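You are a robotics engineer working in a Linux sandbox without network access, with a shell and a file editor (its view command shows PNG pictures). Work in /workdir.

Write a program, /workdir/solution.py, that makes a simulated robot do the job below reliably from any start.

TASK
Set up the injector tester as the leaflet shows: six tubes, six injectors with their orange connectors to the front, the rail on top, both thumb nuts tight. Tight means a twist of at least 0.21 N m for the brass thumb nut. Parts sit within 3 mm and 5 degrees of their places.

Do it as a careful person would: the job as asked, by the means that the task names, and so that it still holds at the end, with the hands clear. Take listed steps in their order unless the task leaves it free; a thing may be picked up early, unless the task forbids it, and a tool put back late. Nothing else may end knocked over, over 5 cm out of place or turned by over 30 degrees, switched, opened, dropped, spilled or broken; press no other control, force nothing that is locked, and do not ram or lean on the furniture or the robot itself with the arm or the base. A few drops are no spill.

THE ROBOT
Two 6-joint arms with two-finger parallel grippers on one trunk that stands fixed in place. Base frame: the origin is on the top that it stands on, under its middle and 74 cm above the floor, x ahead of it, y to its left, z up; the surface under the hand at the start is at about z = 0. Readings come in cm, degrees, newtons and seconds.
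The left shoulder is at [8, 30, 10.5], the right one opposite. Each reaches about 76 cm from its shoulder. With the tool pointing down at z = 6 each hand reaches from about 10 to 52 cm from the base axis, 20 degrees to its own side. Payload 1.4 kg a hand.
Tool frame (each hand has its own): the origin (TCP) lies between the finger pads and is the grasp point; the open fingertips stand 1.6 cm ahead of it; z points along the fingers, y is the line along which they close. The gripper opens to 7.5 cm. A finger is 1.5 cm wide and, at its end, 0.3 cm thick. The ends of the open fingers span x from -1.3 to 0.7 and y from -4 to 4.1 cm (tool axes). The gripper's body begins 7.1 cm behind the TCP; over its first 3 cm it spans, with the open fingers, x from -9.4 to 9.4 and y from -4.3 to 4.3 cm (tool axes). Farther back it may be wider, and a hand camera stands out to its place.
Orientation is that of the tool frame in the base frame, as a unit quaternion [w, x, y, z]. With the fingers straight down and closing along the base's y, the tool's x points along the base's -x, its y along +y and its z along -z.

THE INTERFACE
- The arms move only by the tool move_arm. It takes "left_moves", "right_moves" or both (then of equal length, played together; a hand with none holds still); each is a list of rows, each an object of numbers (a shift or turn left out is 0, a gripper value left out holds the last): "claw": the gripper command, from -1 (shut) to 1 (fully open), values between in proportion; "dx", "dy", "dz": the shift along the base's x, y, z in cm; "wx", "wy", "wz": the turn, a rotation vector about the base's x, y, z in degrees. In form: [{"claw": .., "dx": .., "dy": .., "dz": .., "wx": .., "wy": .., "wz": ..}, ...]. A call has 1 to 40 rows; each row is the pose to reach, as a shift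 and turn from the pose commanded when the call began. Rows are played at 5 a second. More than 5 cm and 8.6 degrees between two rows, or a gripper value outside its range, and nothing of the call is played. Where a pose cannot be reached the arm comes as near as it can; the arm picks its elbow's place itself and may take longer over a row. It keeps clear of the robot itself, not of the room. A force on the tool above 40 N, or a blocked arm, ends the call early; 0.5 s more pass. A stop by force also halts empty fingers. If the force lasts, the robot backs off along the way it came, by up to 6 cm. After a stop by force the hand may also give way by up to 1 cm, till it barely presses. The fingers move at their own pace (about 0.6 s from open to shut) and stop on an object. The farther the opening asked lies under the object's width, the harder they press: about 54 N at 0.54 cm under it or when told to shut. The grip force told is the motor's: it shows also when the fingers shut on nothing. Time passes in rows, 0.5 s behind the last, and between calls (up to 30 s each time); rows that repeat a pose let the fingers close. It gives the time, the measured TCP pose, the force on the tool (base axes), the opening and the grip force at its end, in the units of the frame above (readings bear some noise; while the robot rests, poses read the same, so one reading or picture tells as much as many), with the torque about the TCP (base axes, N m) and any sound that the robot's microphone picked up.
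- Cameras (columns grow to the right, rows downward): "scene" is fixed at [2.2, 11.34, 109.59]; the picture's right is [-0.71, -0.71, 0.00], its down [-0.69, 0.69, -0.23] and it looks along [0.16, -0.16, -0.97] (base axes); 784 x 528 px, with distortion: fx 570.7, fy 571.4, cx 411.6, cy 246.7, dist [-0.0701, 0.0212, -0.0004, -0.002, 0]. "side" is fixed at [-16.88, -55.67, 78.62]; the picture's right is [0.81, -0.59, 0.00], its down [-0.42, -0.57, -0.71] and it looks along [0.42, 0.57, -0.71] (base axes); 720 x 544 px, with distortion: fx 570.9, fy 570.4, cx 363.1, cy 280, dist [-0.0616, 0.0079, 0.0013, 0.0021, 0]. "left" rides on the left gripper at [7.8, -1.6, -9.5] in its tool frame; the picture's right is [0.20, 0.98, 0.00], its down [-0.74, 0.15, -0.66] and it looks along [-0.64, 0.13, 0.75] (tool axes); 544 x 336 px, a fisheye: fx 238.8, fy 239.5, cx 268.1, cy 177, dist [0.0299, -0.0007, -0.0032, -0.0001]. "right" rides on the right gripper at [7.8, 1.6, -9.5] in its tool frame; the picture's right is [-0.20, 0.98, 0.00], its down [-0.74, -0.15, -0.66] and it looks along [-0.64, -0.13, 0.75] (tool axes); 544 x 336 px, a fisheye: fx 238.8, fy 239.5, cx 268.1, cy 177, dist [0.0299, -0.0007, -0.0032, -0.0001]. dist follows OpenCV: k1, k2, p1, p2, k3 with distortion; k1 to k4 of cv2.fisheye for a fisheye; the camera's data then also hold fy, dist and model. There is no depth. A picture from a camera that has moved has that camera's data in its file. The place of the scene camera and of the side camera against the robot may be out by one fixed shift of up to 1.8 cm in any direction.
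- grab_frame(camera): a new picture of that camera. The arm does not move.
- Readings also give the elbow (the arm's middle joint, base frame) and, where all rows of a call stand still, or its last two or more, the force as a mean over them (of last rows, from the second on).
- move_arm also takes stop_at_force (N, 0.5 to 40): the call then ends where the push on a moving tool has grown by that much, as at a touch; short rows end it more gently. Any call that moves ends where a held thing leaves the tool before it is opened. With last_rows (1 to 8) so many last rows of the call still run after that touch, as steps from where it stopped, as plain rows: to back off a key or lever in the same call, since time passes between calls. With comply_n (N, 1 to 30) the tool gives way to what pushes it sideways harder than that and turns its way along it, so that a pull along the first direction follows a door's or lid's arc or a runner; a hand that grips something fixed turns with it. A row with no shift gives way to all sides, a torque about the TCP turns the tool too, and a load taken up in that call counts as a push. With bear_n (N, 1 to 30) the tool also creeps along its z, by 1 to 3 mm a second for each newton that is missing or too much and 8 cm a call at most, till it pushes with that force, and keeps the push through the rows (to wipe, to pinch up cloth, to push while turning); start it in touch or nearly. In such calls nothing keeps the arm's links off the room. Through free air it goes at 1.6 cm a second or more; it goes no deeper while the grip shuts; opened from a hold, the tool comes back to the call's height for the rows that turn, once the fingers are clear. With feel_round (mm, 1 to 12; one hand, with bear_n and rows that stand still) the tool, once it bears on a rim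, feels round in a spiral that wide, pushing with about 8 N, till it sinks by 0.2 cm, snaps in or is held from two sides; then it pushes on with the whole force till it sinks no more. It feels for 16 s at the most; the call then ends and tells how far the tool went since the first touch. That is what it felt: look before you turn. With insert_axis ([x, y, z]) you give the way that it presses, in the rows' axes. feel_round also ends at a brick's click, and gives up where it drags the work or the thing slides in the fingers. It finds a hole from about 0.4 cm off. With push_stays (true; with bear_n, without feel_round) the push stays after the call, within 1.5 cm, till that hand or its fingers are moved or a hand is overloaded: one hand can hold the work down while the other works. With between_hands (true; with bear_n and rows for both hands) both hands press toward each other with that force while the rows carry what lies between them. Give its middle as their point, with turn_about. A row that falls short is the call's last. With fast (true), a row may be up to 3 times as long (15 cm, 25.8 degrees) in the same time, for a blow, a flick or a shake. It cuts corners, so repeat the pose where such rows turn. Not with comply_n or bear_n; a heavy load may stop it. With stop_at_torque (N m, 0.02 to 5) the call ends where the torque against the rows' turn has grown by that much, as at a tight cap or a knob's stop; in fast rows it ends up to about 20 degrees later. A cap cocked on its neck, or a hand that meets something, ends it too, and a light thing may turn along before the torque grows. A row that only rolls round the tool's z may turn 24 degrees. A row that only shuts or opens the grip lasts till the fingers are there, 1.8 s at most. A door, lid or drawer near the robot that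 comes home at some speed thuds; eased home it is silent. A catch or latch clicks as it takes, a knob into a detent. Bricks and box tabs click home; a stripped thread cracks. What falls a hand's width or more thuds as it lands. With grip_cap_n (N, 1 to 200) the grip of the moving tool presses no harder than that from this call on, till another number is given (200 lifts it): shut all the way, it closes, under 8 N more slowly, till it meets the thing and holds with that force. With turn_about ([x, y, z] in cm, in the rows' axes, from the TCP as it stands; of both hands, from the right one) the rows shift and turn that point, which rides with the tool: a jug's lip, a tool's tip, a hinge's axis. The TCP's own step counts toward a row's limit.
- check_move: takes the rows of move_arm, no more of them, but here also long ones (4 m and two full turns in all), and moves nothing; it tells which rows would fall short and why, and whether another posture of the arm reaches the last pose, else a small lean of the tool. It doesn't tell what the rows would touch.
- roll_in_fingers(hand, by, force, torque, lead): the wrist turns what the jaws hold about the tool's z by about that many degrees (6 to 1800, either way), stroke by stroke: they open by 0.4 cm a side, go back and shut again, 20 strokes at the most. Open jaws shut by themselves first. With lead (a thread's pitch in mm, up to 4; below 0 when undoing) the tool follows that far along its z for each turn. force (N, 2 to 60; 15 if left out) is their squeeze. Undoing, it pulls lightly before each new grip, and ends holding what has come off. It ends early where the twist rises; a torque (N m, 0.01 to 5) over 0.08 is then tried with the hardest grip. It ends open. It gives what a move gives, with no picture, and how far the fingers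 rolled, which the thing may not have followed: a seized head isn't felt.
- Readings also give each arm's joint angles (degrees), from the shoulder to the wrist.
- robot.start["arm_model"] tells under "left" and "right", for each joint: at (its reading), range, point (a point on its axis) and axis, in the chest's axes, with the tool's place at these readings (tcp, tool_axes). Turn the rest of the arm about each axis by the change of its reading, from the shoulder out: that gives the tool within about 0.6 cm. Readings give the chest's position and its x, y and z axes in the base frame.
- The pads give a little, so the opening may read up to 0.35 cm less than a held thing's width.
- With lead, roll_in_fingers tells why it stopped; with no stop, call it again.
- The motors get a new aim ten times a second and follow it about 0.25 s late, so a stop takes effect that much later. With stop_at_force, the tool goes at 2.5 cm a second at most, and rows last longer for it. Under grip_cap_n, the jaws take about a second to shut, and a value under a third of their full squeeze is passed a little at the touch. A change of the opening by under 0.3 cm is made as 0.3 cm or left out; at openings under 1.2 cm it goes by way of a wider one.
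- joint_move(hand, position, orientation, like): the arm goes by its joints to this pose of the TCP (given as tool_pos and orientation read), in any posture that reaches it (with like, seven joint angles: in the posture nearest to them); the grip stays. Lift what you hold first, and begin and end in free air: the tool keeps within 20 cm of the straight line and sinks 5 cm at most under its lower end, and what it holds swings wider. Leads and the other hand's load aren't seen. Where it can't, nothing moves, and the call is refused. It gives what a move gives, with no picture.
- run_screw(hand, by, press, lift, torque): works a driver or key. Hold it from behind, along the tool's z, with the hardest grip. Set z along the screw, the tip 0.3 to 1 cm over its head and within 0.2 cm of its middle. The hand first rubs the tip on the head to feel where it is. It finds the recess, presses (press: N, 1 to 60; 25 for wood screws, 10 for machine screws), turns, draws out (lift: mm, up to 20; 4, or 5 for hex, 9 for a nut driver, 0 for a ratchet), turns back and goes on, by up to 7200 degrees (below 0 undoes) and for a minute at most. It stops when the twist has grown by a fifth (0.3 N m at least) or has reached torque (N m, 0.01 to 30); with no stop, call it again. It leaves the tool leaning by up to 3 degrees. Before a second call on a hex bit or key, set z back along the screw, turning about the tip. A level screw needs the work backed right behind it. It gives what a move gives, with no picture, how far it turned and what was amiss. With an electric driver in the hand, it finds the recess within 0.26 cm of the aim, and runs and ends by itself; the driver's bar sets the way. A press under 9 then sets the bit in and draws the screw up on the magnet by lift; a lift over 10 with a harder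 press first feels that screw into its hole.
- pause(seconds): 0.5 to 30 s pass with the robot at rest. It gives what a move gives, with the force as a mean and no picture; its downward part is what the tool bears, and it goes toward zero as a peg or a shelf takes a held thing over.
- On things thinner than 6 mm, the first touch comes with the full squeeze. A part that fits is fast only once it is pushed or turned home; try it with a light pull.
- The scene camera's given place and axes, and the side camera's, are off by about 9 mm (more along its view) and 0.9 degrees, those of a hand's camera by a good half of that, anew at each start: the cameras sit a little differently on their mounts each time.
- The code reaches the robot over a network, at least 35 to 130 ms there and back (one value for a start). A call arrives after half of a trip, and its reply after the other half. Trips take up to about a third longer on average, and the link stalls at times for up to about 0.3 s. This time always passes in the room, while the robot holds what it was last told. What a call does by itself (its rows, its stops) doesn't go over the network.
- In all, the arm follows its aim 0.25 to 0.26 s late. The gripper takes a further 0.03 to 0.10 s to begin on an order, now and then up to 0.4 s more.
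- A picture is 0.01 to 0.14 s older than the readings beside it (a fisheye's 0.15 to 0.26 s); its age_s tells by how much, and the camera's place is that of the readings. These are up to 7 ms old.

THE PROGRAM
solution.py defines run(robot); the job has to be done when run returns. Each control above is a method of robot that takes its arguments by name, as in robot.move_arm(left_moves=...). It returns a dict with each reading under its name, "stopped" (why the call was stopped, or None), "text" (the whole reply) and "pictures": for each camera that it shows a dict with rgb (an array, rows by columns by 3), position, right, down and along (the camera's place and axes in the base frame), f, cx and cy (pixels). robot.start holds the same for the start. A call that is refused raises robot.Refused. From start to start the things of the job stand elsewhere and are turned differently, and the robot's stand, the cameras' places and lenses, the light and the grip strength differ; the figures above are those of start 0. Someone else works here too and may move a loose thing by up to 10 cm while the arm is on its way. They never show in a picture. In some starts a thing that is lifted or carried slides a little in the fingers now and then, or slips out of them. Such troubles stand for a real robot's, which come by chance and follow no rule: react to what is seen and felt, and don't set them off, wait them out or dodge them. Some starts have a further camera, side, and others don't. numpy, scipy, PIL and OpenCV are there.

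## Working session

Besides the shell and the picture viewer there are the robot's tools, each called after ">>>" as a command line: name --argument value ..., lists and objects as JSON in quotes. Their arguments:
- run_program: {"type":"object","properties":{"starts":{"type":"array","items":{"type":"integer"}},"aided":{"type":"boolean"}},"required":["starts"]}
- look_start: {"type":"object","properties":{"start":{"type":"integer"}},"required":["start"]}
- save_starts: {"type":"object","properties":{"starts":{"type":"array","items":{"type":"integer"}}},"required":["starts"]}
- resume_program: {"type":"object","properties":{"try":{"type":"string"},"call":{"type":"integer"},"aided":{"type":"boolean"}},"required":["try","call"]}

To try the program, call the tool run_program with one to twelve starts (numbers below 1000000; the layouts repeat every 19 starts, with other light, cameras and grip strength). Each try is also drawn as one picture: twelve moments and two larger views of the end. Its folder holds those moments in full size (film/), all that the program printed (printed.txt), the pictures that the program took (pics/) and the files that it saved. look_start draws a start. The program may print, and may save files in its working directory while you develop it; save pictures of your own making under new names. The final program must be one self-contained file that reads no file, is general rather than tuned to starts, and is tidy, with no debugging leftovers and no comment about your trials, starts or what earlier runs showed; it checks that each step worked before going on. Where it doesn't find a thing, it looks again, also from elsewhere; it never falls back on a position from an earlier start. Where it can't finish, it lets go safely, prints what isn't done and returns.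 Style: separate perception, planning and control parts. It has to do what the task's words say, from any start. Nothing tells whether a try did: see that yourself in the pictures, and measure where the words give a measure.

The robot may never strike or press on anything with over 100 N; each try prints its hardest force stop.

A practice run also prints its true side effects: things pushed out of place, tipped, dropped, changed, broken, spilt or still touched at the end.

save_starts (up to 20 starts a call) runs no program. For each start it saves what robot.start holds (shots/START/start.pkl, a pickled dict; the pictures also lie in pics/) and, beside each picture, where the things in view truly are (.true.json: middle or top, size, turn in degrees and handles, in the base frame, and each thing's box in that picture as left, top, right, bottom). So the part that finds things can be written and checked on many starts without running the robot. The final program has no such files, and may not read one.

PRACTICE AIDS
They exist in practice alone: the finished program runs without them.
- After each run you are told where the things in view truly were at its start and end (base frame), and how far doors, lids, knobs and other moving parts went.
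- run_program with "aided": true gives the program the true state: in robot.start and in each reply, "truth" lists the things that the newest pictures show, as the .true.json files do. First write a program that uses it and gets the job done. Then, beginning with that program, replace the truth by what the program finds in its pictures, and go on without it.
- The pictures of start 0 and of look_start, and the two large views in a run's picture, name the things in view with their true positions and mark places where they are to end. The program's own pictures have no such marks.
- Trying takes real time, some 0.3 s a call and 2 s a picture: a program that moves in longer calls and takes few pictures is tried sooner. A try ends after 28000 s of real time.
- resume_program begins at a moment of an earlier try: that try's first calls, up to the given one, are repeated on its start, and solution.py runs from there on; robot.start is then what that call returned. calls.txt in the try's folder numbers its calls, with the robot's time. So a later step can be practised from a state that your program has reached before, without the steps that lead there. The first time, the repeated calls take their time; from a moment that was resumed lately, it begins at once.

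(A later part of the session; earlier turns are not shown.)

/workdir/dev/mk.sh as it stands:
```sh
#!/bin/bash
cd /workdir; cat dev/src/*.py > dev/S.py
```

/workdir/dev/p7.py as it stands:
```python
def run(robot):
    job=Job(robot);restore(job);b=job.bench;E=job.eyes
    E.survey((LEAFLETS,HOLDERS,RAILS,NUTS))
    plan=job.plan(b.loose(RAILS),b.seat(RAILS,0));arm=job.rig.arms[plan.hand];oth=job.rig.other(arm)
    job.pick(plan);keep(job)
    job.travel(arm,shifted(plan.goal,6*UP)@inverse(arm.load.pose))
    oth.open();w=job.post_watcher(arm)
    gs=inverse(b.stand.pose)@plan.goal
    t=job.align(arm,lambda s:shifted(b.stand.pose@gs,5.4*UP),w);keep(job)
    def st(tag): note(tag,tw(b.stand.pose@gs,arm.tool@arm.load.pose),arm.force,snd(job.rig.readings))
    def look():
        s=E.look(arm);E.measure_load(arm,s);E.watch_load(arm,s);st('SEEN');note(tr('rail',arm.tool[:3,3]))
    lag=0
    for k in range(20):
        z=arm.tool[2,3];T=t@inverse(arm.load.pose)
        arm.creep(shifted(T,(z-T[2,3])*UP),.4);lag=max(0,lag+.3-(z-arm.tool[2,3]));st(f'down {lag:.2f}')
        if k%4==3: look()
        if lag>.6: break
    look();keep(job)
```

```bash
cd /workdir/dev; cat src/85_nuts.py; cat p0.py; cat probe.sh; cat final.sh
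```

```text
# ======================================================================================
# Control: turning the nuts
# ======================================================================================

PITCH = 0.125
TIGHT = 0.21
FIRM = 0.44
SWING_PLAY = 1.6


class NutTurner:
    """Turns the nut on one stud, stroke by stroke."""

    def __init__(self, scout, slot):
        self.scout, self.bench, self.eyes, self.slot = scout, scout.bench, scout.eyes, slot
        rig, top = scout.rig, self.bench.seat(NUTS, slot)
        self.width = NUT_RIM.width + SWING_PLAY
        spaces = [Space(hand, rig.calibration, self.bench.obstacles((NUTS, slot)), parked_berth(hand), self.width)
                  for hand in HANDS]
        strokes = [stroke for space in spaces
                   for stroke in plan_strokes(space, top, shifted(top, (RAIL_TOP - top[2, 3]) * UP))]
        if not strokes:
            raise Trouble("no hand can turn the nut")
        self.stroke = max(strokes, key=lambda stroke: stroke.merit)
        self.arm = rig.arms[self.stroke.hand]
        note('stroke', slot, self.stroke.hand, self.stroke.tilt / DEG, self.stroke.headings[[0, -1]] / DEG)  #D

    @property
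    def tools(self):
        return self.stroke.tools(self.bench.part(NUTS, self.slot).pose)

    @property
    def index(self):
        """Which of the stroke's poses the tool is nearest to."""
        return int(np.argmax([tool[:3, 1] @ self.arm.tool[:3, 1] for tool in self.tools]))

    @property
    def gap(self):
        return self.bench.part(NUTS, self.slot).position[2] - RAIL_TOP

    def swing_to(self, index):
        """Lead the open fingers round the nut."""
        steps = np.linspace(self.index, index, int(abs(index - self.index) / 1.5) + 2)
        self.arm.move([self.tools[k] for k in steps[1:].round().astype(int)])

    def measure(self):
        """Find how high the nut sits. Returns whether it was seen."""
        sight, nut = self.eyes.look(self.arm), self.bench.part(NUTS, self.slot)
        match = self.eyes.locate(sight, nut, spread(np.array([0.02, 0.02, 0.2]), 0.2), (NUTS, self.slot))
        note('nut', match.quality, match.pose[2, 3], tr(' nut', nut.position), tr('rail', nut.position))  #D
        if match.quality > 0.35:
            self.bench.put(NUTS, self.slot, max(match.pose[2, 3], RAIL_TOP) - SEAT_Z[NUTS])
        if match.quality < 0.5: overlay('nut', sight.picture, self.bench.obstacles(), sight.screens)  #D
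        return match.quality > 0.35

    def arrive(self):
        """Bring the open fingers round the nut. Returns whether it is seen or felt there."""
        middle = self.tools[len(self.tools) // 2]
        self.scout.park(self.scout.rig.other(self.arm))
        self.scout.travel(self.arm, shifted(middle, 3 * UP))
        self.arm.open(self.width)
        seen = self.measure()
        self.arm.move_to(self.tools[len(self.tools) // 2])
        if seen or self.measure():
            return True
        felt = self.shut()
        self.arm.open(self.width)
        return felt

    def shut(self):
        self.arm.open(0)
        return NUT_RIM.is_felt(self.arm.width)

    def leave(self):
        self.swing_to(len(self.tools) // 2)
        self.measure()
        self.arm.move_to(shifted(self.arm.tool, 3 * UP))

    @contextlib.contextmanager
    def gripping(self):
        """Take the nut at the start of the stroke, and let go of it afterwards."""
        self.swing_to(0)
        self.arm.settle(self.tools[0], 0.18)
        try:
            if not self.shut():
                raise Trouble("the fingers missed the nut")
            yield
        finally:
            self.arm.open(self.width)

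    def run_down(self):
        """Turn the nut down until it nearly touches the rail."""
        lead, press = PITCH * self.stroke.angle / (2 * np.pi), 0.1
        while (count := min(5, int((self.gap - 0.08) / lead))) > 0:
            before = self.gap
            for _ in range(count):
                sink = (press if before > 0.55 else lead / 2) * UP
                with self.gripping():
                    stopped = self.arm.follow([shifted(tool, -sink) for tool in self.tools[2::2]], stop_at_torque=0.3)
                    note('turn', self.arm.twist, self.arm.force, stopped or '')  #D
                if stopped:
                    break
            self.measure()
            if stopped and self.gap < 0.25:
                return
            if before - self.gap < 0.3 * count * lead:
                press += 0.1
                if press > 0.55:
                    raise Trouble("the nut does not run down its thread")

    def idle_twist(self):
        """What the joints' friction adds to the twist, felt on a part of the stroke with open fingers."""
        twists = []
        self.swing_to(0)
        for tool in self.tools[2:11:2]:
            self.arm.move([tool])
            twists.append(self.arm.twist)
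        return np.mean(twists[1:])

    def tighten(self):
        """Turn the nut in short steps until it resists firmly right after a new grip.

        Late in a stroke the strain in the wrist adds to the twist, so only the first steps count as proof.
        Weak fingers slip before the twist is firm; so less will do each time that it is well over tight.
        """
        idle, wanted = self.idle_twist(), FIRM
        for _ in range(14):
            twists = [0.0]
            with self.gripping():
                for tool in self.tools[2::2]:
                    self.arm.move([tool])
                    twists.append(self.arm.twist - idle)
                    if sorted(twists)[-2] > FIRM:
                        break
            proved = sorted(twists[:5])[-2]
            note('twists', idle, np.array(twists), tr(' nut', self.arm.tool[:3, 3]))  #D
            if proved > 1.3 * TIGHT:
                if proved > wanted:
                    return
                wanted -= 0.03
        raise Trouble("the nut does not get tight")


#!/bin/bash
# probe.sh p7.py [state.pkl]  -> solution.py
cd /workdir/dev; ./mk.sh; cat S.py $1 hook.py > ../solution.py
if [ -n "$2" ]; then echo "_STATE='$(base64 -w0 $2)'" >> ../solution.py; fi
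python3 -m py_compile ../solution.py
#!/bin/bash
# builds the tidy solution.py (no #D lines, no hook)
cd /workdir/dev; ./mk.sh; grep -v '#D$' S.py | python3 -c "import sys; print(sys.stdin.read().rstrip())" > ../solution.py; python3 -m py_compile ../solution.py; wc -l ../solution.py
```

```bash
cd /workdir/dev; cat src/62_grasp.py src/64_plan.py
```

```text
# ======================================================================================
# Planning: viewpoints and grasps
# ======================================================================================

def heading_from(hand, point):
    way = point - arm_base(hand)
    return np.arctan2(way[1], way[0])


def viewpoints(space, point, distances, slopes_deg, lowest, seed, count=60):
    """Free tool poses whose camera sees a point from a range of distances and of angles from the vertical."""
    random, poses = np.random.default_rng(seed), []
    for _ in range(100 * count):
        aside = DEG * random.uniform(12, 35)
        tool = tool_pose(point, heading_from(space.hand, point) + DEG * random.uniform(-80, 80),
                         DEG * random.uniform(*slopes_deg) - aside, DEG * random.uniform(-20, 20))
        eye = random.uniform(*distances) * np.array([np.sin(aside), 0, -np.cos(aside)])
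        tool = tool @ make_pose(eye - camera_mount(space.hand)[:3, 3])
        if space.slack(tool) > 5 and space.lowest(tool) > lowest and space.gap(tool) > 2.9:
            poses.append(tool)
            if len(poses) == count:
                break
    return poses


def near_view_merit(picture, body, screens, earlier=None):
    """How well a picture from a planned place would show a body, and from another side than an earlier one did.

    A part in the stand should be seen from its front.
    """
    middle = body.surface.mean(0)
    to_eye = picture.pose[:3, 3] - middle
    frontal = 1.3 - unit(to_eye)[0] if body.position[2] > 9 else 1.0
    fresh = np.linalg.norm(np.cross(unit(to_eye), unit(earlier.pose[:3, 3] - middle))) if earlier else 1.0
    return Outline(picture, [body], screens, body.pose).share ** 2 * frontal * fresh / np.linalg.norm(to_eye)


def side_view_merit(picture, part, screens, other_eye):
    """How well a picture from a planned place would show a part, beside one that is taken from other_eye.

    The stand should show below the part, and the plain bench behind it.
    """
    eye = picture.pose[:3, 3]
    ray = unit(part.position - eye)
    across = np.cross(ray, unit(part.position - other_eye))[2]
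    below = picture.shows(picture.pixels(part.position - on_axis(3, 6, 9, 12, 15)))
    plain = 1.0 if ray[2] < -0.72 * abs(ray[0]) else 0.35
    return (Outline(picture, [part], screens, part.pose).share ** 2 * abs(across) * below.mean() * plain
            / np.linalg.norm(part.surface - eye, axis=1).max())


class Grip:
    """A place at which a part is held, and what it costs to use it.

    The point at height on the part's axis lies depth ahead of the TCP, where the part is width wide.
    There the part may rock by about rock degrees between the pads.
    """

    def __init__(self, height, depth, width, tilts, headings=range(-180, 180, 10), cost=0.0, rock=0.3):
        self.height, self.depth, self.width, self.cost, self.rock = height, depth, width, cost, rock
        self.tilts, self.headings = np.arange(tilts[0], tilts[1] + 1, 7.5), headings

    def is_felt(self, opening):
        """Whether shut fingers with this opening have the part between them."""
        return -0.4 < opening - self.width < 0.2

    def tool(self, heading, tilt):
        """The tool's pose in the part's frame."""
        return tool_pose(self.height * UP, heading, tilt) @ make_pose([0, 0, -self.depth])


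NUT_RIM = Grip(1.39, 0.7, 2.78, (-45, 180))
GRIPS = {TUBES: [Grip(9.1, 0.3, 3.0, (-60, 120)), Grip(5.0, 0.4, 3.0, (-120, 120), cost=6),
                 *[Grip(height, 1.05, 3.0, (-150, 150), cost=10) for height in (9.1, 5.0, 1.2)]],
         INJECTORS: [Grip(4.2, 0.7, 1.88, (-60, 60), (-180, -170, -10, 0, 10, 170)),
                     Grip(6.25, 0.95, 1.38, (-105, 105), cost=5, rock=1.0),
                     Grip(2.2, 0.95, 1.86, (-120, 120), cost=12),
                     Grip(6.25, 1.2, 1.38, (-135, 135), (-97, -83, 83, 97), cost=9, rock=1.0),
                     Grip(2.2, 1.2, 1.86, (-135, 135), (-97, -83, 83, 97), cost=13)],
         RAILS: [Grip(3.5, 0.9, 1.4, (-45, 90), rock=1.0), Grip(1.6, 0.3, 2.54, (-45, 60), (-90, 90), cost=2)],
         NUTS: [NUT_RIM, Grip(1.05, 1.15, 2.78, (-172.5, 180), cost=8), Grip(0.25, 1.2, 1.78, (120, 240), cost=6)]}
SYMMETRY_DEG = {TUBES: 10, INJECTORS: 360, RAILS: 180, NUTS: 10}


class Hold:
    """One way for a hand to hold a part: a tool pose in the part's frame, and those that its symmetry makes alike."""

    def __init__(self, kind, hand, grip, tool, cost=0.0):
        self.kind, self.hand, self.grip, self.cost = kind, hand, grip, cost
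        self.tools = turns(tool, SYMMETRY_DEG[kind], 0, 359)

    def fits(self):
        """Whether the part is clear of the hand, but for the pads."""
        points = transform(inverse(self.tools[0]), surface_points(self.kind.shape))
        balls = HAND_BALLS[self.hand]
        return (cdist(points, balls[:, :3]) > balls[:, 3]).all() and all(
            Body(gripper_shape(self.hand, round(self.grip.width + play, 1)), np.eye(4)).distance(points).min() > 0
            for play in (0.1, 0.8, 1.5))


@functools.lru_cache(maxsize=None)
def holds_of(kind):
    """All holds for a kind. In the cheap ones the tool is steep and the camera sees the part's side and front."""
    holds = []
    for hand, grip in itertools.product(HANDS, GRIPS[kind]):
        for heading, tilt in itertools.product(grip.headings, grip.tilts):
            if -SYMMETRY_DEG[kind] <= 2 * heading < SYMMETRY_DEG[kind]:
                cost = grip.cost + min((tilt / 30) ** 2, 6) + 6 * (tilt < 0) + (kind is INJECTORS) * (heading / 64) ** 2
                holds.append(Hold(kind, hand, grip, grip.tool(heading * DEG, tilt * DEG), cost))
    return sorted(filter(Hold.fits, holds), key=lambda hold: hold.cost)


class Stroke:
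    """How one hand turns a nut: tilted, and clockwise about the stud through some headings.

    The wrist cannot point the tool straight down as high as the nuts sit, so it cannot simply roll.
    """

    def __init__(self, hand, tilt, headings):
        self.hand, self.tilt, self.headings = hand, tilt, headings
        self.angle = headings[0] - headings[-1]
        self.merit = self.angle - 1.2 * tilt

    def tools(self, nut):
        """The tool's poses from the stroke's start to its end."""
        return [nut @ NUT_RIM.tool(heading, self.tilt) for heading in self.headings]


def plan_strokes(space, highest, lowest):
    """The free strokes of one arm for a nut on its way between two poses."""
    for tilt in DEG * np.arange(24, 49, 6):
        def is_free(heading):
            tools = [nut @ NUT_RIM.tool(heading, tilt) for nut in (highest, lowest)]
            return all(space.slack(tool) > 4 and space.gap(tool) > 0.1 and space.gap(shifted(tool, 0.8 * UP)) > 0.8
                       for tool in tools)

        for free, run in itertools.groupby(DEG * np.arange(176, -180, -4), is_free):
            headings = np.array(list(run))
            if free and len(headings) > 8:
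                yield Stroke(space.hand, tilt, headings)


# Tool poses in an injector's frame with the fingertips beside its connector. The flatter ones get farther
# under the rail.
PINCHES = [tool_pose([x, 0, z], 0, tilt * DEG) @ make_pose([0, 0, -1.6])
           for tilt, x, z in ((75, -1.2, 3.9), (67, -1.35, 3.9), (60, -1.55, 3.9), (52, -1.75, 3.8), (45, -2.0, 3.7))]
PINCH_BACK = make_pose([0, 0, -2.5])
PINCH_WIDTH = 3.6


def plan_pinch(spaces, injector):
    """The best hand and pinch for the connector of an injector at a pose, or None."""
    for pinch in PINCHES:
        tool = injector @ pinch
        free = [space for space in spaces if all(space.slack(pose) > 3 and space.gap(pose) > 0.15
                                                 for pose in (tool, tool @ PINCH_BACK))]
        if free:
            return max(free, key=lambda space: space.slack(tool)).hand, pinch
    return None


# ======================================================================================
# Planning: transfers of parts
# ======================================================================================

# How far above its seat a part begins to enter it, and how much higher it is lined up.
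ENTRY = {TUBES: 4.7, INJECTORS: 1.6, RAILS: 4.6, NUTS: 1.3}
HOVER = 0.8


class Stance:
    """A tool pose at a part, the opening of the fingers there, the shift by which they leave, and its cost."""

    def __init__(self, tool, width, back, cost):
        self.tool, self.width, self.back, self.cost = tool, width, back, cost


class Station:
    """A pose at which a part lies or may be put, and the stances in which it can be held there."""

    def __init__(self, bench, kind, pose, thing=None, plays=(2.0, 1.0)):
        self.part, self.kind, self.thing, self.plays = Body(kind.shape, pose), kind, thing, plays
        self.entry = ENTRY[kind] if bench.is_in_stand(pose) else 1.8
        self.calibration, self.to_stand = bench.calibration, inverse(bench.stand.pose)
        self.obstacles = bench.obstacles(*([thing] if thing else bench.occupants(kind, pose)))
        self.space = functools.lru_cache(maxsize=None)(self._space)
        self.stance = functools.lru_cache(maxsize=None)(self._best_stance)

    def _space(self, hand, width):
        return Space(hand, self.calibration, self.obstacles, parked_berth(hand), width)

    def _best_stance(self, hold, spare=1.0):
        best = None
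        for cost, index in sorted((self.reach_cost(hold, tool, spare), k) for k, tool in enumerate(hold.tools)):
            if cost + 1.5 >= (best.cost if best else np.inf):
                break
            best = cheapest([best, self.stance_at(hold, hold.tools[index], spare)])
        return best

    def reach_cost(self, hold, in_part, spare):
        """How awkward a tool pose is for the arm."""
        tool = self.part.pose @ in_part
        if tool[2, 2] > -0.3 - 0.15 * spare or abs(tool[2, 1]) > 0.5 - 0.1 * spare:
            return np.inf
        slack = joint_slack(self.calibration.joints(hold.hand, shifted(tool, (self.entry + HOVER) * UP)))
        if slack > 0:
            slack = min(slack, joint_slack(self.calibration.joints(hold.hand, tool)))
        return 8 / min(slack, 20) + 15 * tool[2, 1] ** 2 if slack > 1 + 1.5 * spare else np.inf

    def hidden_share(self, hand, tool):
        eye, points = (tool @ camera_mount(hand))[:3, 3], self.part.surface[::3]
        return np.mean(np.any([body.hides(eye, points) for body in self.obstacles], axis=0))

    def stance_at(self, hold, in_part, spare, ways=None):
        """The best stance for a tool pose in the part's frame and some ways out, or None if there is no room.

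        A plan keeps some room to spare (1), which may be used up (0) when it is carried out.
        """
        tool, stances, least = self.part.pose @ in_part, [], 0.1 * spare
        ways = ways or (UP, unit(UP - tool[:3, 2]), -tool[:3, 2])
        cost = self.reach_cost(hold, in_part, spare)
        clear = max(self.part.surface[:, 2].max() - tool[2, 3] + 2.5, 3.0)
        for play in self.plays if cost < np.inf else ():
            space = self.space(hold.hand, hold.grip.width + play)
            if space.lowest(tool) < 0.4 * spare - 0.25:
                continue
            gap = space.least_gap([tool, *straight(tool, shifted(tool, (self.entry + HOVER) * UP), 2.0)], least)
            for way in ways if gap >= least else ():
                back = way * clear / way[2]
                room = min(gap, space.least_gap(straight(tool, shifted(tool, back), 2.0), least))
                if room >= least:
                    stances.append(Stance(tool, hold.grip.width + play, back, cost + 2 / np.clip(room, 0.05, 1.5)
                                          + 3 * (play < self.plays[0]) - 0.1 * space.gap(shifted(tool, back))))
            if gap > 0.7 and stances:
                break
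        best = cheapest(stances)
        if best and self.thing:
            best.cost += 8 * self.hidden_share(hold.hand, tool) ** 2
        return best


def cheapest(options):
    return min((option for option in options if option), key=lambda option: option.cost, default=None)


class Transfer:
    """A plan to take a part at one station and to put it down at another."""

    def __init__(self, hold, origin, target, cost):
        self.hold, self.origin, self.target = hold, origin, target
        self.pick = origin.stance(hold)
        self.in_part = inverse(origin.part.pose) @ self.pick.tool
        self.cost = cost + self.pick.cost + target.stance(hold).cost


def best_transfer(origins, targets, failed=()):
    """The cheapest transfer from one of some stations to one of others, which come with their later costs.

    Holds that are like those that have failed cost more.
    """
    best = None
    for hold in holds_of(origins[0].kind):
        shunned = sum(2 + 4 * (old is hold) for old in failed if (old.hand, old.grip) == (hold.hand, hold.grip))
        for (target, later_cost), origin in itertools.product(targets.items(), origins):
            cost = hold.cost + shunned + later_cost
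            ends = (origin, target) if len(origins) < len(targets) else (target, origin)
            if (not best or cost + 3 < best.cost) and all(end.stance(hold) for end in ends):
                best = cheapest([best, Transfer(hold, origin, target, cost)])
    return best


LAID_DOWN = {TUBES: [UPRIGHT, *tilted(TUBE, 60)], INJECTORS: tilted(INJECTOR, 60, [90], (83, -83)),
             RAILS: turns(UPRIGHT, 30, -90, 89), NUTS: [UPRIGHT, *tilted(NUT, 45, (97.5, 60.4))]}
REGRASP_COST = 8.0


def resting_places(bench, kind):
    """Stations near the stand at which a part can be put down to be taken in another way."""
    obstacles = np.vstack([as_balls(bench.obstacles()), TRUNK_BALLS])

    def clearance(points):
        x, y, _ = transform(inverse(bench.stand.pose), points).T
        to_things = (cdist(points[:, :2], obstacles[:, :2]) - obstacles[:, 3]).min(1)
        return np.min([to_things, points[:, 0] - 6, 26 - x, 46 - np.abs(y)], axis=0)

    grid, spots = transform(bench.stand.pose, patch(np.arange(-20, 21, 2.0), np.arange(-40, 41, 2.0), 0)), []
    for spot in grid[np.argsort(-clearance(grid))]:
        if len(spots) < 6 and all(np.linalg.norm(spot - other) > 16 for other in spots):
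            spots.append(spot)
    poses = [shifted(rest, spot - Body(kind.shape, rest).surface.mean(0) * [1, 1, 0])
             for spot, rest in itertools.product(spots, LAID_DOWN[kind])]
    poses = [pose for pose in poses if clearance(Body(kind.shape, pose).surface[::2]).min() > 2.0]
    if kind is INJECTORS:
        seats = [bench.seat(kind, slot) for slot in range(6)
                 if (TUBES, slot) in bench.placed and (kind, slot) not in bench.placed]
        poses += [seat @ turn for seat in seats[::2] for turn in turns(UPRIGHT, 30)]
    return [Station(bench, kind, pose) for pose in poses]


def plan_transfer(bench, things, targets, failed=()):
    """The first transfer of the best chain that brings one of some things to one of some stations, or None."""
    origins = [Station(bench, thing.kind, thing.pose, thing) for thing in things]
    targets, rests, best = dict.fromkeys(targets, 0.0), None, None
    for legs in range(1, 5):
        best = cheapest([best, best_transfer(origins, targets, failed)])
        if best and best.cost < 32 * legs:
            break
        rests = resting_places(bench, things[0].kind) if rests is None else [r for r in rests if r not in targets]
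        onward = {rest: best_transfer([rest], targets) for rest in rests}
        targets = {rest: transfer.cost + REGRASP_COST for rest, transfer in onward.items() if transfer}
    return best
```

```bash
cd /workdir/dev; ./probe.sh p0.py; wc -l ../solution.py
```

```text
2748 ../solution.py
```

>>> run_program --starts '[58,59,60,61,62,63,66,69,70,71,73,75]' --aided true

```text
start 58: the program ran to its end; ended at 2022 s after 848 calls; force stops 0; side effects: none; picture: runs/024_start58/film.png
truly, at the start (base frame, cm): measuring tube middle [20.3, 22.6, 5.0], turned -126.0 degrees; fuel injector middle [26.6, -25.2, 4.0], turned -83.0 degrees; measuring tube middle [27.7, 33.5, 5.0], turned -116.0 degrees; fuel injector middle [27.2, -30.2, 4.0], turned -83.0 degrees; measuring tube middle [15.8, 34.4, 5.0], turned 81.0 degrees; fuel injector middle [27.9, -35.2, 4.0], turned -83.0 degrees; measuring tube middle [40.2, 27.4, 5.0], turned 157.0 degrees; fuel injector middle [33.1, -24.4, 4.0], turned -83.0 degrees; measuring tube middle [46.0, 34.2, 5.0], turned -76.0 degrees; fuel injector middle [33.7, -29.4, 4.0], turned -83.0 degrees; measuring tube middle [34.4, 47.6, 5.0], turned -75.0 degrees; fuel injector middle [34.3, -34.3, 4.0], turned -83.0 degrees; red fuel rail middle [45.9, 5.5, 2.1], turned -85.0 degrees; brass thumb nut middle [48.0, 25.8, 1.0], turned -120.0 degrees; brass thumb nut middle [40.9, -21.4, 1.0], turned -86.0 degrees; injector holder middle [31.0, -29.7, 1.1], turned -83.0 degrees
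truly, at the end (base frame, cm): measuring tube middle [31.5, -1.9, 7.0], turned 145.0 degrees; fuel injector middle [30.7, 2.7, 13.8], turned -91.0 degrees; measuring tube middle [31.5, 16.5, 7.0], turned -177.0 degrees; fuel injector middle [30.8, -6.5, 13.8], turned -91.0 degrees; measuring tube middle [31.5, 2.7, 7.0], turned -58.0 degrees; fuel injector middle [30.8, -1.9, 13.8], turned -90.0 degrees; measuring tube middle [31.5, 7.3, 7.0], turned 36.0 degrees; fuel injector middle [30.7, 7.3, 13.8], turned -90.0 degrees; measuring tube middle [31.5, -6.5, 7.0], turned -125.0 degrees; fuel injector middle [30.7, 11.9, 13.8], turned -90.0 degrees; measuring tube middle [31.5, 11.9, 7.0], turned 127.0 degrees; fuel injector middle [30.8, 16.5, 13.8], turned -91.0 degrees; red fuel rail middle [31.5, 5.0, 18.0], turned -90.0 degrees; brass thumb nut middle [31.5, 20.2, 19.6], turned -150.0 degrees; brass thumb nut middle [49.9, -17.0, 1.0], turned -155.0 degrees
Not done: thumb nut, 1 of 2 not in place.
Not done: the connectors and the thumb nuts have not passed their last check (the fingers missed the thumb nut).
ingers missed the thumb nut []
[740] TROUBLE the fingers missed the thumb nut []
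[761] TROUBLE the fingers missed the thumb nut []
[781] TROUBLE the fingers missed the thumb nut []
[806] TROUBLE the fingers missed the thumb nut []
[825] TROUBLE the fingers missed the thumb nut []
[846] TROUBLE the fingers missed the thumb nut [] [848] calls 848 real 2024.02 in calls 1417.03

start 59: the program ran to its end; ended at 2122 s after 1009 calls; force stops 0; side effects: none; picture: runs/024_start59/film.png
truly, at the start (base frame, cm): measuring tube middle [17.1, 20.0, 5.0], turned -70.0 degrees; fuel injector middle [29.1, -30.9, 4.0], turned -102.0 degrees; measuring tube middle [27.0, 24.4, 5.0], turned 79.0 degrees; fuel injector middle [28.1, -35.8, 4.0], turned -102.0 degrees; measuring tube middle [25.7, 34.5, 5.0], turned -88.0 degrees; fuel injector middle [27.1, -40.7, 4.0], turned -102.0 degrees; measuring tube middle [33.5, 19.8, 5.0], turned -32.0 degrees; fuel injector middle [35.5, -32.2, 4.0], turned -102.0 degrees; measuring tube middle [46.3, 20.5, 5.0], turned -66.0 degrees; fuel injector middle [34.5, -37.1, 4.0], turned -102.0 degrees; measuring tube middle [42.5, 31.3, 5.0], turned -120.0 degrees; fuel injector middle [33.5, -42.0, 4.0], turned -102.0 degrees; red fuel rail middle [46.8, -6.1, 2.1], turned -104.0 degrees; brass thumb nut middle [45.2, 14.5, 1.0], turned -102.0 degrees; brass thumb nut middle [46.0, -28.0, 1.0], turned -112.0 degrees; injector holder middle [31.8, -36.6, 1.1], turned -102.0 degrees
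truly, at the end (base frame, cm): measuring tube middle [31.5, 6.5, 7.0], turned -31.0 degrees; fuel injector middle [30.8, -7.3, 13.8], turned -90.0 degrees; measuring tube middle [31.6, -16.5, 7.0], turned 58.0 degrees; fuel injector middle [30.8, -2.7, 13.8], turned -90.0 degrees; measuring tube middle [31.5, -2.7, 7.0], turned 163.0 degrees; fuel injector middle [30.8, 1.9, 13.8], turned -90.0 degrees; measuring tube middle [31.5, 1.9, 7.0], turned -101.0 degrees; fuel injector middle [30.8, -16.5, 13.8], turned -89.0 degrees; measuring tube middle [31.5, -11.9, 7.0], turned -176.0 degrees; fuel injector middle [30.7, 6.5, 13.8], turned -90.0 degrees; measuring tube middle [31.5, -7.3, 7.0], turned -161.0 degrees; fuel injector middle [30.8, -11.9, 13.8], turned -90.0 degrees; red fuel rail middle [31.5, -5.0, 18.0], turned -90.0 degrees; brass thumb nut middle [31.5, 10.2, 19.5], turned -120.0 degrees; brass thumb nut middle [31.5, -20.2, 19.5], turned -93.0 degrees
All steps are carried out.
[654] TROUBLE the right arm stopped: stopped in row 4 (right hand): the held thi [1009] calls 1009 real 2262.73 in calls 1801.30

start 60: the program ran to its end; ended at 2821 s after 918 calls; force stops 0; side effects: none; picture: runs/024_start60/film.png
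truly, at the start (base frame, cm): measuring tube middle [24.3, 28.7, 5.0], turned -56.0 degrees; fuel injector middle [15.1, -16.1, 4.0], turned -75.0 degrees; measuring tube middle [28.6, 35.4, 5.0], turned -104.0 degrees; fuel injector middle [16.3, -21.0, 4.0], turned -75.0 degrees; measuring tube middle [17.0, 42.8, 5.0], turned -31.0 degrees; fuel injector middle [17.6, -25.8, 4.0], turned -75.0 degrees; measuring tube middle [40.8, 34.3, 5.0], turned -87.0 degrees; fuel injector middle [21.4, -14.5, 4.0], turned -75.0 degrees; measuring tube middle [49.0, 34.3, 5.0], turned -66.0 degrees; fuel injector middle [22.6, -19.3, 4.0], turned -75.0 degrees; measuring tube middle [38.7, 41.6, 5.0], turned 8.0 degrees; fuel injector middle [23.9, -24.2, 4.0], turned -75.0 degrees; red fuel rail middle [44.1, 8.9, 2.1], turned -105.0 degrees; brass thumb nut middle [47.9, 28.9, 1.0], turned -90.0 degrees; brass thumb nut middle [33.2, -19.5, 1.0], turned -66.0 degrees; injector holder middle [20.0, -20.0, 1.1], turned -75.0 degrees
truly, at the end (base frame, cm): 
Not done: injector, 1 of 6 not in place.
Not done: rail, 1 of 1 not in place.
Not done: thumb nut, 2 of 2 not in place.
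Not done: the connectors and the thumb nuts have not passed their last check (no loose injector is to be found).
ose injector is to be found []
[913] TROUBLE no loose injector is to be found []
[914] TROUBLE no loose injector is to be found []
[915] TROUBLE no loose injector is to be found []
[916] TROUBLE no loose injector is to be found []
[917] TROUBLE no loose injector is to be found []
[918] TROUBLE no loose injector is to be found [] [918] calls 918 real 2938.91 in calls 1724.68

start 61: the program ran to its end; ended at 1975 s after 964 calls; force stops 0; side effects: none; picture: runs/024_start61/film.png
truly, at the start (base frame, cm): measuring tube middle [17.6, 17.1, 5.0], turned 145.0 degrees; fuel injector middle [23.6, -30.3, 4.0], turned -82.0 degrees; measuring tube middle [20.0, 27.1, 5.0], turned -125.0 degrees; fuel injector middle [24.3, -35.2, 4.0], turned -82.0 degrees; measuring tube middle [27.5, 26.3, 5.0], turned -106.0 degrees; fuel injector middle [25.0, -40.2, 4.0], turned -82.0 degrees; measuring tube middle [43.6, 20.2, 5.0], turned -104.0 degrees; fuel injector middle [30.0, -29.4, 4.0], turned -82.0 degrees; measuring tube middle [34.4, 28.3, 5.0], turned -94.0 degrees; fuel injector middle [30.7, -34.3, 4.0], turned -82.0 degrees; measuring tube middle [25.5, 20.6, 5.0], turned -93.0 degrees; fuel injector middle [31.4, -39.3, 4.0], turned -82.0 degrees; red fuel rail middle [47.0, -3.7, 2.1], turned 105.0 degrees; brass thumb nut middle [50.2, 18.8, 1.0], turned 39.0 degrees; brass thumb nut middle [46.9, -24.7, 1.0], turned -88.0 degrees; injector holder middle [28.0, -34.7, 1.1], turned -82.0 degrees
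truly, at the end (base frame, cm): measuring tube middle [31.5, -11.9, 7.0], turned 145.0 degrees; fuel injector middle [30.8, -7.3, 13.8], turned -89.0 degrees; measuring tube middle [31.5, -2.7, 7.0], turned 156.0 degrees; fuel injector middle [30.8, -2.7, 13.8], turned -90.0 degrees; measuring tube middle [31.5, -7.3, 7.0], turned -136.0 degrees; fuel injector middle [30.8, 1.9, 13.8], turned -90.0 degrees; measuring tube middle [31.6, -16.5, 7.0], turned 168.0 degrees; fuel injector middle [30.8, 6.5, 13.8], turned -89.0 degrees; measuring tube middle [31.5, 1.9, 7.0], turned -144.0 degrees; fuel injector middle [30.8, -16.5, 13.8], turned -89.0 degrees; measuring tube middle [31.5, 6.5, 7.0], turned -73.0 degrees; fuel injector middle [30.8, -11.9, 13.8], turned -90.0 degrees; red fuel rail middle [31.6, -5.0, 18.0], turned 90.0 degrees; brass thumb nut middle [31.5, 10.2, 19.5], turned 21.0 degrees; brass thumb nut middle [31.5, -20.2, 19.5], turned -13.0 degrees
All steps are carried out.
 [964] calls 964 real 2040.45 in calls 1721.98

start 62: the program ran to its end; ended at 1876 s after 976 calls; force stops 0; side effects: none; picture: runs/024_start62/film.png
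truly, at the start (base frame, cm): measuring tube middle [17.7, 21.0, 5.0], turned -118.0 degrees; fuel injector middle [18.2, -35.9, 4.0], turned -55.0 degrees; measuring tube middle [23.0, 14.9, 5.0], turned -97.0 degrees; fuel injector middle [21.0, -40.0, 4.0], turned -55.0 degrees; measuring tube middle [15.3, 30.8, 5.0], turned -93.0 degrees; fuel injector middle [23.9, -44.2, 4.0], turned -55.0 degrees; measuring tube middle [42.1, 21.1, 5.0], turned -119.0 degrees; fuel injector middle [23.6, -32.2, 4.0], turned -55.0 degrees; measuring tube middle [26.4, 21.7, 5.0], turned -74.0 degrees; fuel injector middle [26.4, -36.3, 4.0], turned -55.0 degrees; measuring tube middle [35.6, 25.8, 5.0], turned -125.0 degrees; fuel injector middle [29.2, -40.5, 4.0], turned -55.0 degrees; red fuel rail middle [44.8, 0.6, 2.1], turned -97.0 degrees; brass thumb nut middle [51.5, 25.6, 1.0], turned 0.0 degrees; brass thumb nut middle [38.5, -30.4, 1.0], turned -82.0 degrees; injector holder middle [24.1, -37.9, 1.1], turned -55.0 degrees
truly, at the end (base frame, cm): measuring tube middle [31.5, -2.7, 7.0], turned -178.0 degrees; fuel injector middle [30.8, -7.3, 13.8], turned -90.0 degrees; measuring tube middle [31.5, -16.5, 7.0], turned 163.0 degrees; fuel injector middle [30.8, 1.9, 13.8], turned -89.0 degrees; measuring tube middle [31.5, -7.3, 7.0], turned 166.0 degrees; fuel injector middle [30.8, -16.5, 13.8], turned -90.0 degrees; measuring tube middle [31.5, -11.9, 7.0], turned -118.0 degrees; fuel injector middle [30.8, -11.9, 13.8], turned -90.0 degrees; measuring tube middle [31.5, 1.9, 7.0], turned -133.0 degrees; fuel injector middle [30.8, -2.7, 13.8], turned -90.0 degrees; measuring tube middle [31.5, 6.5, 7.0], turned 134.0 degrees; fuel injector middle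 [30.8, 6.5, 13.8], turned -90.0 degrees; red fuel rail middle [31.6, -5.0, 18.0], turned -90.0 degrees; brass thumb nut middle [31.5, 10.2, 19.5], turned -89.0 degrees; brass thumb nut middle [31.5, -20.2, 19.5], turned -48.0 degrees; injector holder middle [24.1, -37.9, 1.1], turned -55.0 degrees
All steps are carried out.
 [976] calls 976 real 2008.30 in calls 1640.73

start 63: the program ran to its end; ended at 1800 s after 905 calls; force stops 0; side effects: none; picture: runs/024_start63/film.png
truly, at the start (base frame, cm): measuring tube middle [24.1, 28.8, 5.0], turned -90.0 degrees; fuel injector middle [24.2, -22.0, 4.0], turned -88.0 degrees; measuring tube middle [21.6, 34.0, 5.0], turned -72.0 degrees; fuel injector middle [24.3, -27.0, 4.0], turned -88.0 degrees; measuring tube middle [28.9, 46.6, 5.0], turned -107.0 degrees; fuel injector middle [24.5, -32.0, 4.0], turned -88.0 degrees; measuring tube middle [40.0, 30.4, 5.0], turned -121.0 degrees; fuel injector middle [30.7, -21.8, 4.0], turned -88.0 degrees; measuring tube middle [47.5, 38.3, 5.0], turned -171.0 degrees; fuel injector middle [30.8, -26.8, 4.0], turned -88.0 degrees; measuring tube middle [34.1, 36.6, 5.0], turned -79.0 degrees; fuel injector middle [31.0, -31.8, 4.0], turned -88.0 degrees; red fuel rail middle [44.7, 9.0, 2.1], turned -98.0 degrees; brass thumb nut middle [47.2, 29.9, 1.0], turned 85.0 degrees; brass thumb nut middle [40.5, -20.9, 1.0], turned -77.0 degrees; injector holder middle [28.1, -26.9, 1.1], turned -88.0 degrees
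truly, at the end (base frame, cm): measuring tube middle [31.5, 11.9, 7.0], turned -110.0 degrees; fuel injector middle [30.8, -6.5, 13.8], turned -92.0 degrees; measuring tube middle [31.5, -1.9, 7.0], turned 147.0 degrees; fuel injector middle [30.8, 7.3, 13.8], turned -89.0 degrees; measuring tube middle [31.5, 16.5, 7.0], turned 102.0 degrees; fuel injector middle [30.8, 2.7, 13.8], turned -90.0 degrees; measuring tube middle [31.5, 2.7, 7.0], turned 88.0 degrees; fuel injector middle [30.7, 11.9, 13.8], turned -89.0 degrees; measuring tube middle [31.5, -6.5, 7.0], turned 34.0 degrees; fuel injector middle [30.8, -1.9, 13.8], turned -90.0 degrees; measuring tube middle [31.5, 7.3, 7.0], turned -88.0 degrees; fuel injector middle [30.7, 16.5, 13.8], turned -91.0 degrees; red fuel rail middle [31.5, 5.0, 18.0], turned -90.0 degrees; brass thumb nut middle [31.5, 20.2, 19.5], turned 37.0 degrees; brass thumb nut middle [31.5, -10.2, 19.5], turned 24.0 degrees
All steps are carried out.
 [905] calls 905 real 1870.97 in calls 1558.48

start 66: the program ran to its end; ended at 1538 s after 836 calls; force stops 0; side effects: none; picture: runs/024_start66/film.png
truly, at the start (base frame, cm): measuring tube middle [23.6, 47.7, 5.0], turned 67.0 degrees; fuel injector middle [19.7, -4.9, 4.0], turned -93.0 degrees; measuring tube middle [17.3, 57.4, 5.0], turned -103.0 degrees; fuel injector middle [19.4, -9.9, 4.0], turned -93.0 degrees; measuring tube middle [25.4, 57.7, 5.0], turned -148.0 degrees; fuel injector middle [19.1, -14.9, 4.0], turned -93.0 degrees; measuring tube middle [33.1, 49.9, 5.0], turned -101.0 degrees; fuel injector middle [26.2, -5.3, 4.0], turned -93.0 degrees; measuring tube middle [42.9, 56.5, 5.0], turned -1.0 degrees; fuel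 injector middle [25.9, -10.3, 4.0], turned -93.0 degrees; measuring tube middle [37.1, 65.2, 5.0], turned -85.0 degrees; fuel injector middle [25.6, -15.2, 4.0], turned -93.0 degrees; red fuel rail middle [46.8, 20.9, 2.1], turned -108.0 degrees; brass thumb nut middle [42.2, 51.4, 1.0], turned -125.0 degrees; brass thumb nut middle [40.2, -2.5, 1.0], turned -78.0 degrees; injector holder middle [23.2, -10.1, 1.1], turned -93.0 degrees
truly, at the end (base frame, cm): measuring tube middle [31.5, 18.1, 7.0], turned -4.0 degrees; fuel injector middle [30.8, 31.9, 13.8], turned -90.0 degrees; measuring tube middle [31.5, 36.5, 7.0], turned -133.0 degrees; fuel injector middle [30.8, 36.5, 13.8], turned -91.0 degrees; measuring tube middle [31.5, 31.9, 7.0], turned 101.0 degrees; fuel injector middle [30.8, 18.1, 13.8], turned -90.0 degrees; measuring tube middle [31.5, 13.5, 7.0], turned -163.0 degrees; fuel injector middle [30.8, 27.3, 13.8], turned -90.0 degrees; measuring tube middle [31.5, 27.3, 7.0], turned -101.0 degrees; fuel injector middle [30.8, 13.5, 13.8], turned -90.0 degrees; measuring tube middle [31.5, 22.7, 7.0], turned -167.0 degrees; fuel injector middle [30.8, 22.7, 13.8], turned -90.0 degrees; red fuel rail middle [31.6, 25.0, 18.1], turned -90.0 degrees; brass thumb nut middle [31.5, 9.8, 19.5], turned 135.0 degrees; brass thumb nut middle [31.5, 40.2, 19.6], turned 9.0 degrees
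All steps are carried out.
 [836] calls 836 real 1692.52 in calls 1370.79

start 69: the program ran to its end; ended at 2011 s after 935 calls; force stops 0; side effects: none; picture: runs/024_start69/film.png
truly, at the start (base frame, cm): measuring tube middle [22.8, 33.6, 5.0], turned -119.0 degrees; fuel injector middle [25.0, -27.0, 4.0], turned -55.0 degrees; measuring tube middle [41.2, 31.2, 5.0], turned -98.0 degrees; fuel injector middle [27.9, -31.1, 4.0], turned -55.0 degrees; measuring tube middle [30.8, 32.9, 5.0], turned -86.0 degrees; fuel injector middle [30.8, -35.2, 4.0], turned -55.0 degrees; measuring tube middle [36.2, 29.5, 5.0], turned -91.0 degrees; fuel injector middle [30.4, -23.3, 4.0], turned -55.0 degrees; measuring tube middle [47.5, 32.1, 5.0], turned -108.0 degrees; fuel injector middle [33.2, -27.4, 4.0], turned -55.0 degrees; measuring tube middle [26.8, 47.5, 5.0], turned 167.0 degrees; fuel injector middle [36.1, -31.4, 4.0], turned -55.0 degrees; red fuel rail middle [42.7, 3.4, 2.1], turned -95.0 degrees; brass thumb nut middle [55.5, 17.3, 1.0], turned -168.0 degrees; brass thumb nut middle [49.0, -9.7, 1.0], turned -112.0 degrees; injector holder middle [31.0, -28.9, 1.1], turned -55.0 degrees
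truly, at the end (base frame, cm): measuring tube middle [31.5, 11.9, 7.0], turned 142.0 degrees; fuel injector middle [30.7, -1.9, 13.8], turned -90.0 degrees; measuring tube middle [31.5, 2.7, 7.0], turned -149.0 degrees; fuel injector middle [30.7, 11.9, 13.8], turned -90.0 degrees; measuring tube middle [31.5, -1.9, 7.0], turned -176.0 degrees; fuel injector middle [30.7, 16.5, 13.8], turned -90.0 degrees; measuring tube middle [31.5, 7.3, 7.0], turned -142.0 degrees; fuel injector middle [30.7, 7.3, 13.8], turned -91.0 degrees; measuring tube middle [31.5, -6.5, 7.0], turned -178.0 degrees; fuel injector middle [30.8, 2.7, 13.8], turned -90.0 degrees; measuring tube middle [31.5, 16.5, 7.0], turned 87.0 degrees; fuel injector middle [30.7, -6.5, 13.8], turned -91.0 degrees; red fuel rail middle [31.5, 5.0, 18.0], turned -90.0 degrees; brass thumb nut middle [31.5, 20.2, 19.5], turned -174.0 degrees; brass thumb nut middle [31.5, -10.2, 19.5], turned -123.0 degrees
All steps are carried out.
[236] TROUBLE something is not where it was [] [935] calls 935 real 2105.40 in calls 1685.58

start 70: the program ran to its end; ended at 2969 s after 1205 calls; force stops 0; side effects: none; picture: runs/024_start70/film.png
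truly, at the start (base frame, cm): measuring tube middle [12.4, 9.7, 5.0], turned -86.0 degrees; fuel injector middle [19.2, -32.1, 4.0], turned -91.0 degrees; measuring tube middle [15.0, 26.0, 5.0], turned -120.0 degrees; fuel injector middle [19.1, -37.1, 4.0], turned -91.0 degrees; measuring tube middle [31.2, 33.5, 5.0], turned -112.0 degrees; fuel injector middle [19.0, -42.1, 4.0], turned -91.0 degrees; measuring tube middle [31.8, 12.1, 5.0], turned -116.0 degrees; fuel injector middle [25.7, -32.2, 4.0], turned -91.0 degrees; measuring tube middle [24.3, 24.9, 5.0], turned -58.0 degrees; fuel injector middle [25.6, -37.2, 4.0], turned -91.0 degrees; measuring tube middle [22.9, 31.5, 5.0], turned -123.0 degrees; fuel injector middle [25.5, -42.2, 4.0], turned -91.0 degrees; red fuel rail middle [35.1, -8.2, 2.1], turned 80.0 degrees; brass thumb nut middle [38.4, 14.9, 1.0], turned -58.0 degrees; brass thumb nut middle [36.6, -28.8, 1.0], turned -85.0 degrees; injector holder middle [22.9, -37.2, 1.1], turned -91.0 degrees
truly, at the end (base frame, cm): measuring tube middle [21.5, -16.5, 7.0], turned -96.0 degrees; fuel injector middle [20.7, -16.5, 13.8], turned -90.0 degrees; measuring tube middle [21.5, -7.3, 7.0], turned 150.0 degrees; fuel injector middle [20.8, -7.3, 13.8], turned -89.0 degrees; measuring tube middle [21.5, 6.5, 7.0], turned 157.0 degrees; fuel injector middle [20.7, 1.9, 13.8], turned -89.0 degrees; measuring tube middle [21.5, 1.9, 7.0], turned 144.0 degrees; fuel injector middle [20.8, 6.5, 13.8], turned -89.0 degrees; measuring tube middle [21.6, -11.9, 7.0], turned -79.0 degrees; fuel injector middle [20.8, -11.9, 13.8], turned -90.0 degrees; measuring tube middle [21.5, -2.7, 7.0], turned 127.0 degrees; fuel injector middle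 [20.7, -2.7, 13.8], turned -89.0 degrees; red fuel rail middle [21.5, -5.0, 18.0], turned 90.0 degrees; brass thumb nut middle [21.5, -20.2, 19.5], turned 68.0 degrees; brass thumb nut middle [21.5, 10.2, 19.5], turned -88.0 degrees; injector holder middle [22.9, -37.1, 1.1], turned -91.0 degrees
All steps are carried out.
[554] TROUBLE the left arm stopped: stopped in row 4 (left hand): the held thing
[583] TROUBLE the left arm stopped: stopped in row 9 (left hand): the held thing
[735] TROUBLE the fingers missed the thumb nut []
[753] TROUBLE the fingers missed the thumb nut []
[779] TROUBLE the fingers missed the thumb nut [] [1205] calls 1205 real 2985.00 in calls 2205.96

start 71: the program ran to its end; ended at 1723 s after 889 calls; force stops 0; side effects: none; picture: runs/024_start71/film.png
truly, at the start (base frame, cm): measuring tube middle [21.8, -1.3, 5.0], turned -67.0 degrees; fuel injector middle [24.6, -53.5, 4.0], turned -106.0 degrees; measuring tube middle [29.1, 2.1, 5.0], turned -91.0 degrees; fuel injector middle [23.2, -58.3, 4.0], turned -106.0 degrees; measuring tube middle [26.6, 14.4, 5.0], turned 61.0 degrees; fuel injector middle [21.9, -63.1, 4.0], turned -106.0 degrees; measuring tube middle [43.6, 2.5, 5.0], turned -68.0 degrees; fuel injector middle [30.9, -55.3, 4.0], turned -106.0 degrees; measuring tube middle [37.7, 3.1, 5.0], turned -168.0 degrees; fuel injector middle [29.5, -60.1, 4.0], turned -106.0 degrees; measuring tube middle [35.2, 15.8, 5.0], turned -83.0 degrees; fuel injector middle [28.1, -64.9, 4.0], turned -106.0 degrees; red fuel rail middle [43.4, -20.8, 2.1], turned -99.0 degrees; brass thumb nut middle [51.8, 2.7, 1.0], turned -114.0 degrees; brass thumb nut middle [43.9, -52.7, 1.0], turned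 -113.0 degrees; leaflet middle [62.6, -28.9, 13.3], turned -85.0 degrees
truly, at the end (base frame, cm): measuring tube middle [31.5, -13.5, 7.0], turned -98.0 degrees; fuel injector middle [30.7, -18.1, 13.8], turned -90.0 degrees; measuring tube middle [31.5, -36.5, 7.0], turned -90.0 degrees; fuel injector middle [30.8, -36.5, 13.8], turned -90.0 degrees; measuring tube middle [31.5, -18.1, 7.0], turned 50.0 degrees; fuel injector middle [30.7, -13.5, 13.8], turned -91.0 degrees; measuring tube middle [31.5, -22.7, 7.0], turned -59.0 degrees; fuel injector middle [30.8, -27.3, 13.8], turned -90.0 degrees; measuring tube middle [31.5, -31.9, 7.0], turned -139.0 degrees; fuel injector middle [30.8, -31.9, 13.8], turned -89.0 degrees; measuring tube middle [31.5, -27.3, 7.0], turned -74.0 degrees; fuel injector middle [30.8, -22.7, 13.8], turned -90.0 degrees; red fuel rail middle [31.5, -25.0, 18.0], turned -90.0 degrees; brass thumb nut middle [31.5, -9.8, 19.6], turned -155.0 degrees; brass thumb nut middle [31.5, -40.2, 19.5], turned -134.0 degrees; injector holder middle [26.9, -59.4, 1.1], turned -106.0 degrees
All steps are carried out.
 [889] calls 889 real 1828.05 in calls 1482.48

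start 73: the program ran to its end; ended at 2872 s after 1327 calls; force stops 0; side effects: none; picture: runs/024_start73/film.png
truly, at the start (base frame, cm): measuring tube middle [17.3, 22.5, 5.0], turned -93.0 degrees; fuel injector middle [25.2, -27.5, 4.0], turned -112.0 degrees; measuring tube middle [28.5, 26.0, 5.0], turned -91.0 degrees; fuel injector middle [23.3, -32.1, 4.0], turned -112.0 degrees; measuring tube middle [20.0, 33.9, 5.0], turned -84.0 degrees; fuel injector middle [21.4, -36.8, 4.0], turned -112.0 degrees; measuring tube middle [42.1, 23.9, 5.0], turned -66.0 degrees; fuel injector middle [31.2, -29.9, 4.0], turned -112.0 degrees; measuring tube middle [35.1, 25.8, 5.0], turned -53.0 degrees; fuel injector middle [29.3, -34.6, 4.0], turned -112.0 degrees; measuring tube middle [33.7, 33.2, 5.0], turned -115.0 degrees; fuel injector middle [27.5, -39.2, 4.0], turned -112.0 degrees; red fuel rail middle [50.0, -5.8, 2.1], turned -93.0 degrees; brass thumb nut middle [41.2, 16.0, 1.0], turned -83.0 degrees; brass thumb nut middle [39.5, -33.5, 1.0], turned -109.0 degrees; injector holder middle [26.8, -33.5, 1.1], turned -112.0 degrees
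truly, at the end (base frame, cm): measuring tube middle [31.5, -2.7, 7.0], turned -161.0 degrees; fuel injector middle [30.8, 1.9, 13.8], turned -90.0 degrees; measuring tube middle [31.5, -11.9, 7.0], turned -131.0 degrees; fuel injector middle [30.8, -2.7, 13.8], turned -90.0 degrees; measuring tube middle [31.5, -7.3, 7.0], turned 136.0 degrees; fuel injector middle [30.8, -7.3, 13.8], turned -90.0 degrees; measuring tube middle [31.5, -16.5, 7.0], turned -66.0 degrees; fuel injector middle [30.8, -16.5, 13.8], turned -89.0 degrees; measuring tube middle [31.5, 6.5, 7.0], turned -153.0 degrees; fuel injector middle [30.8, 6.5, 13.8], turned -89.0 degrees; measuring tube middle [31.5, 1.9, 7.0], turned -155.0 degrees; fuel injector middle [30.8, -11.9, 13.8], turned -90.0 degrees; red fuel rail middle [31.5, -5.0, 18.0], turned -90.0 degrees; brass thumb nut middle [31.5, -20.2, 19.5], turned -69.0 degrees; brass thumb nut middle [31.5, 10.2, 19.5], turned -112.0 degrees
All steps are carried out.
ingers missed the thumb nut []
[584] TROUBLE the fingers missed the thumb nut []
[614] TROUBLE the fingers missed the thumb nut []
[786] TROUBLE the fingers missed the thumb nut []
[805] TROUBLE the fingers missed the thumb nut []
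[831] TROUBLE the fingers missed the thumb nut []
[852] TROUBLE the fingers missed the thumb nut [] [1327] calls 1327 real 3128.24 in calls 2432.79

start 75: the program ran to its end; ended at 2016 s after 1008 calls; force stops 0; side effects: none; picture: runs/024_start75/film.png
truly, at the start (base frame, cm): measuring tube middle [18.6, 53.1, 5.0], turned -67.0 degrees; fuel injector middle [22.3, 0.3, 4.0], turned -114.0 degrees; measuring tube middle [23.7, 61.6, 5.0], turned -77.0 degrees; fuel injector middle [20.3, -4.3, 4.0], turned -114.0 degrees; measuring tube middle [13.1, 58.8, 5.0], turned -99.0 degrees; fuel injector middle [18.3, -8.9, 4.0], turned -114.0 degrees; measuring tube middle [28.4, 55.2, 5.0], turned 85.0 degrees; fuel injector middle [28.2, -2.3, 4.0], turned -114.0 degrees; measuring tube middle [38.6, 56.6, 5.0], turned -15.0 degrees; fuel injector middle [26.2, -6.9, 4.0], turned -114.0 degrees; measuring tube middle [30.3, 72.6, 5.0], turned -86.0 degrees; fuel injector middle [24.2, -11.5, 4.0], turned -114.0 degrees; red fuel rail middle [40.0, 28.3, 2.1], turned -72.0 degrees; brass thumb nut middle [43.6, 48.7, 1.0], turned -57.0 degrees; brass thumb nut middle [39.6, 6.1, 1.0], turned -114.0 degrees; leaflet middle [58.9, 18.2, 13.3], turned -88.0 degrees
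truly, at the end (base frame, cm): measuring tube middle [26.5, 23.1, 7.0], turned -127.0 degrees; fuel injector middle [25.7, 18.5, 13.8], turned -90.0 degrees; measuring tube middle [26.5, 18.5, 7.0], turned 133.0 degrees; fuel injector middle [25.8, 23.1, 13.8], turned -90.0 degrees; measuring tube middle [26.5, 32.3, 7.0], turned 142.0 degrees; fuel injector middle [25.7, 36.9, 13.8], turned -90.0 degrees; measuring tube middle [26.5, 36.9, 7.0], turned 176.0 degrees; fuel injector middle [25.8, 32.3, 13.8], turned -90.0 degrees; measuring tube middle [26.5, 27.7, 7.0], turned -124.0 degrees; fuel injector middle [25.8, 27.7, 13.8], turned -90.0 degrees; measuring tube middle [26.5, 41.5, 7.0], turned -35.0 degrees; fuel injector middle [25.7, 41.5, 13.8], turned -89.0 degrees; red fuel rail middle [26.5, 30.0, 18.0], turned -90.0 degrees; brass thumb nut middle [26.5, 45.2, 19.5], turned -121.0 degrees; brass thumb nut middle [26.5, 14.8, 19.5], turned -51.0 degrees
All steps are carried out.
[611] TROUBLE something is not where it was [] [1008] calls 1008 real 2334.81 in calls 1917.14
```

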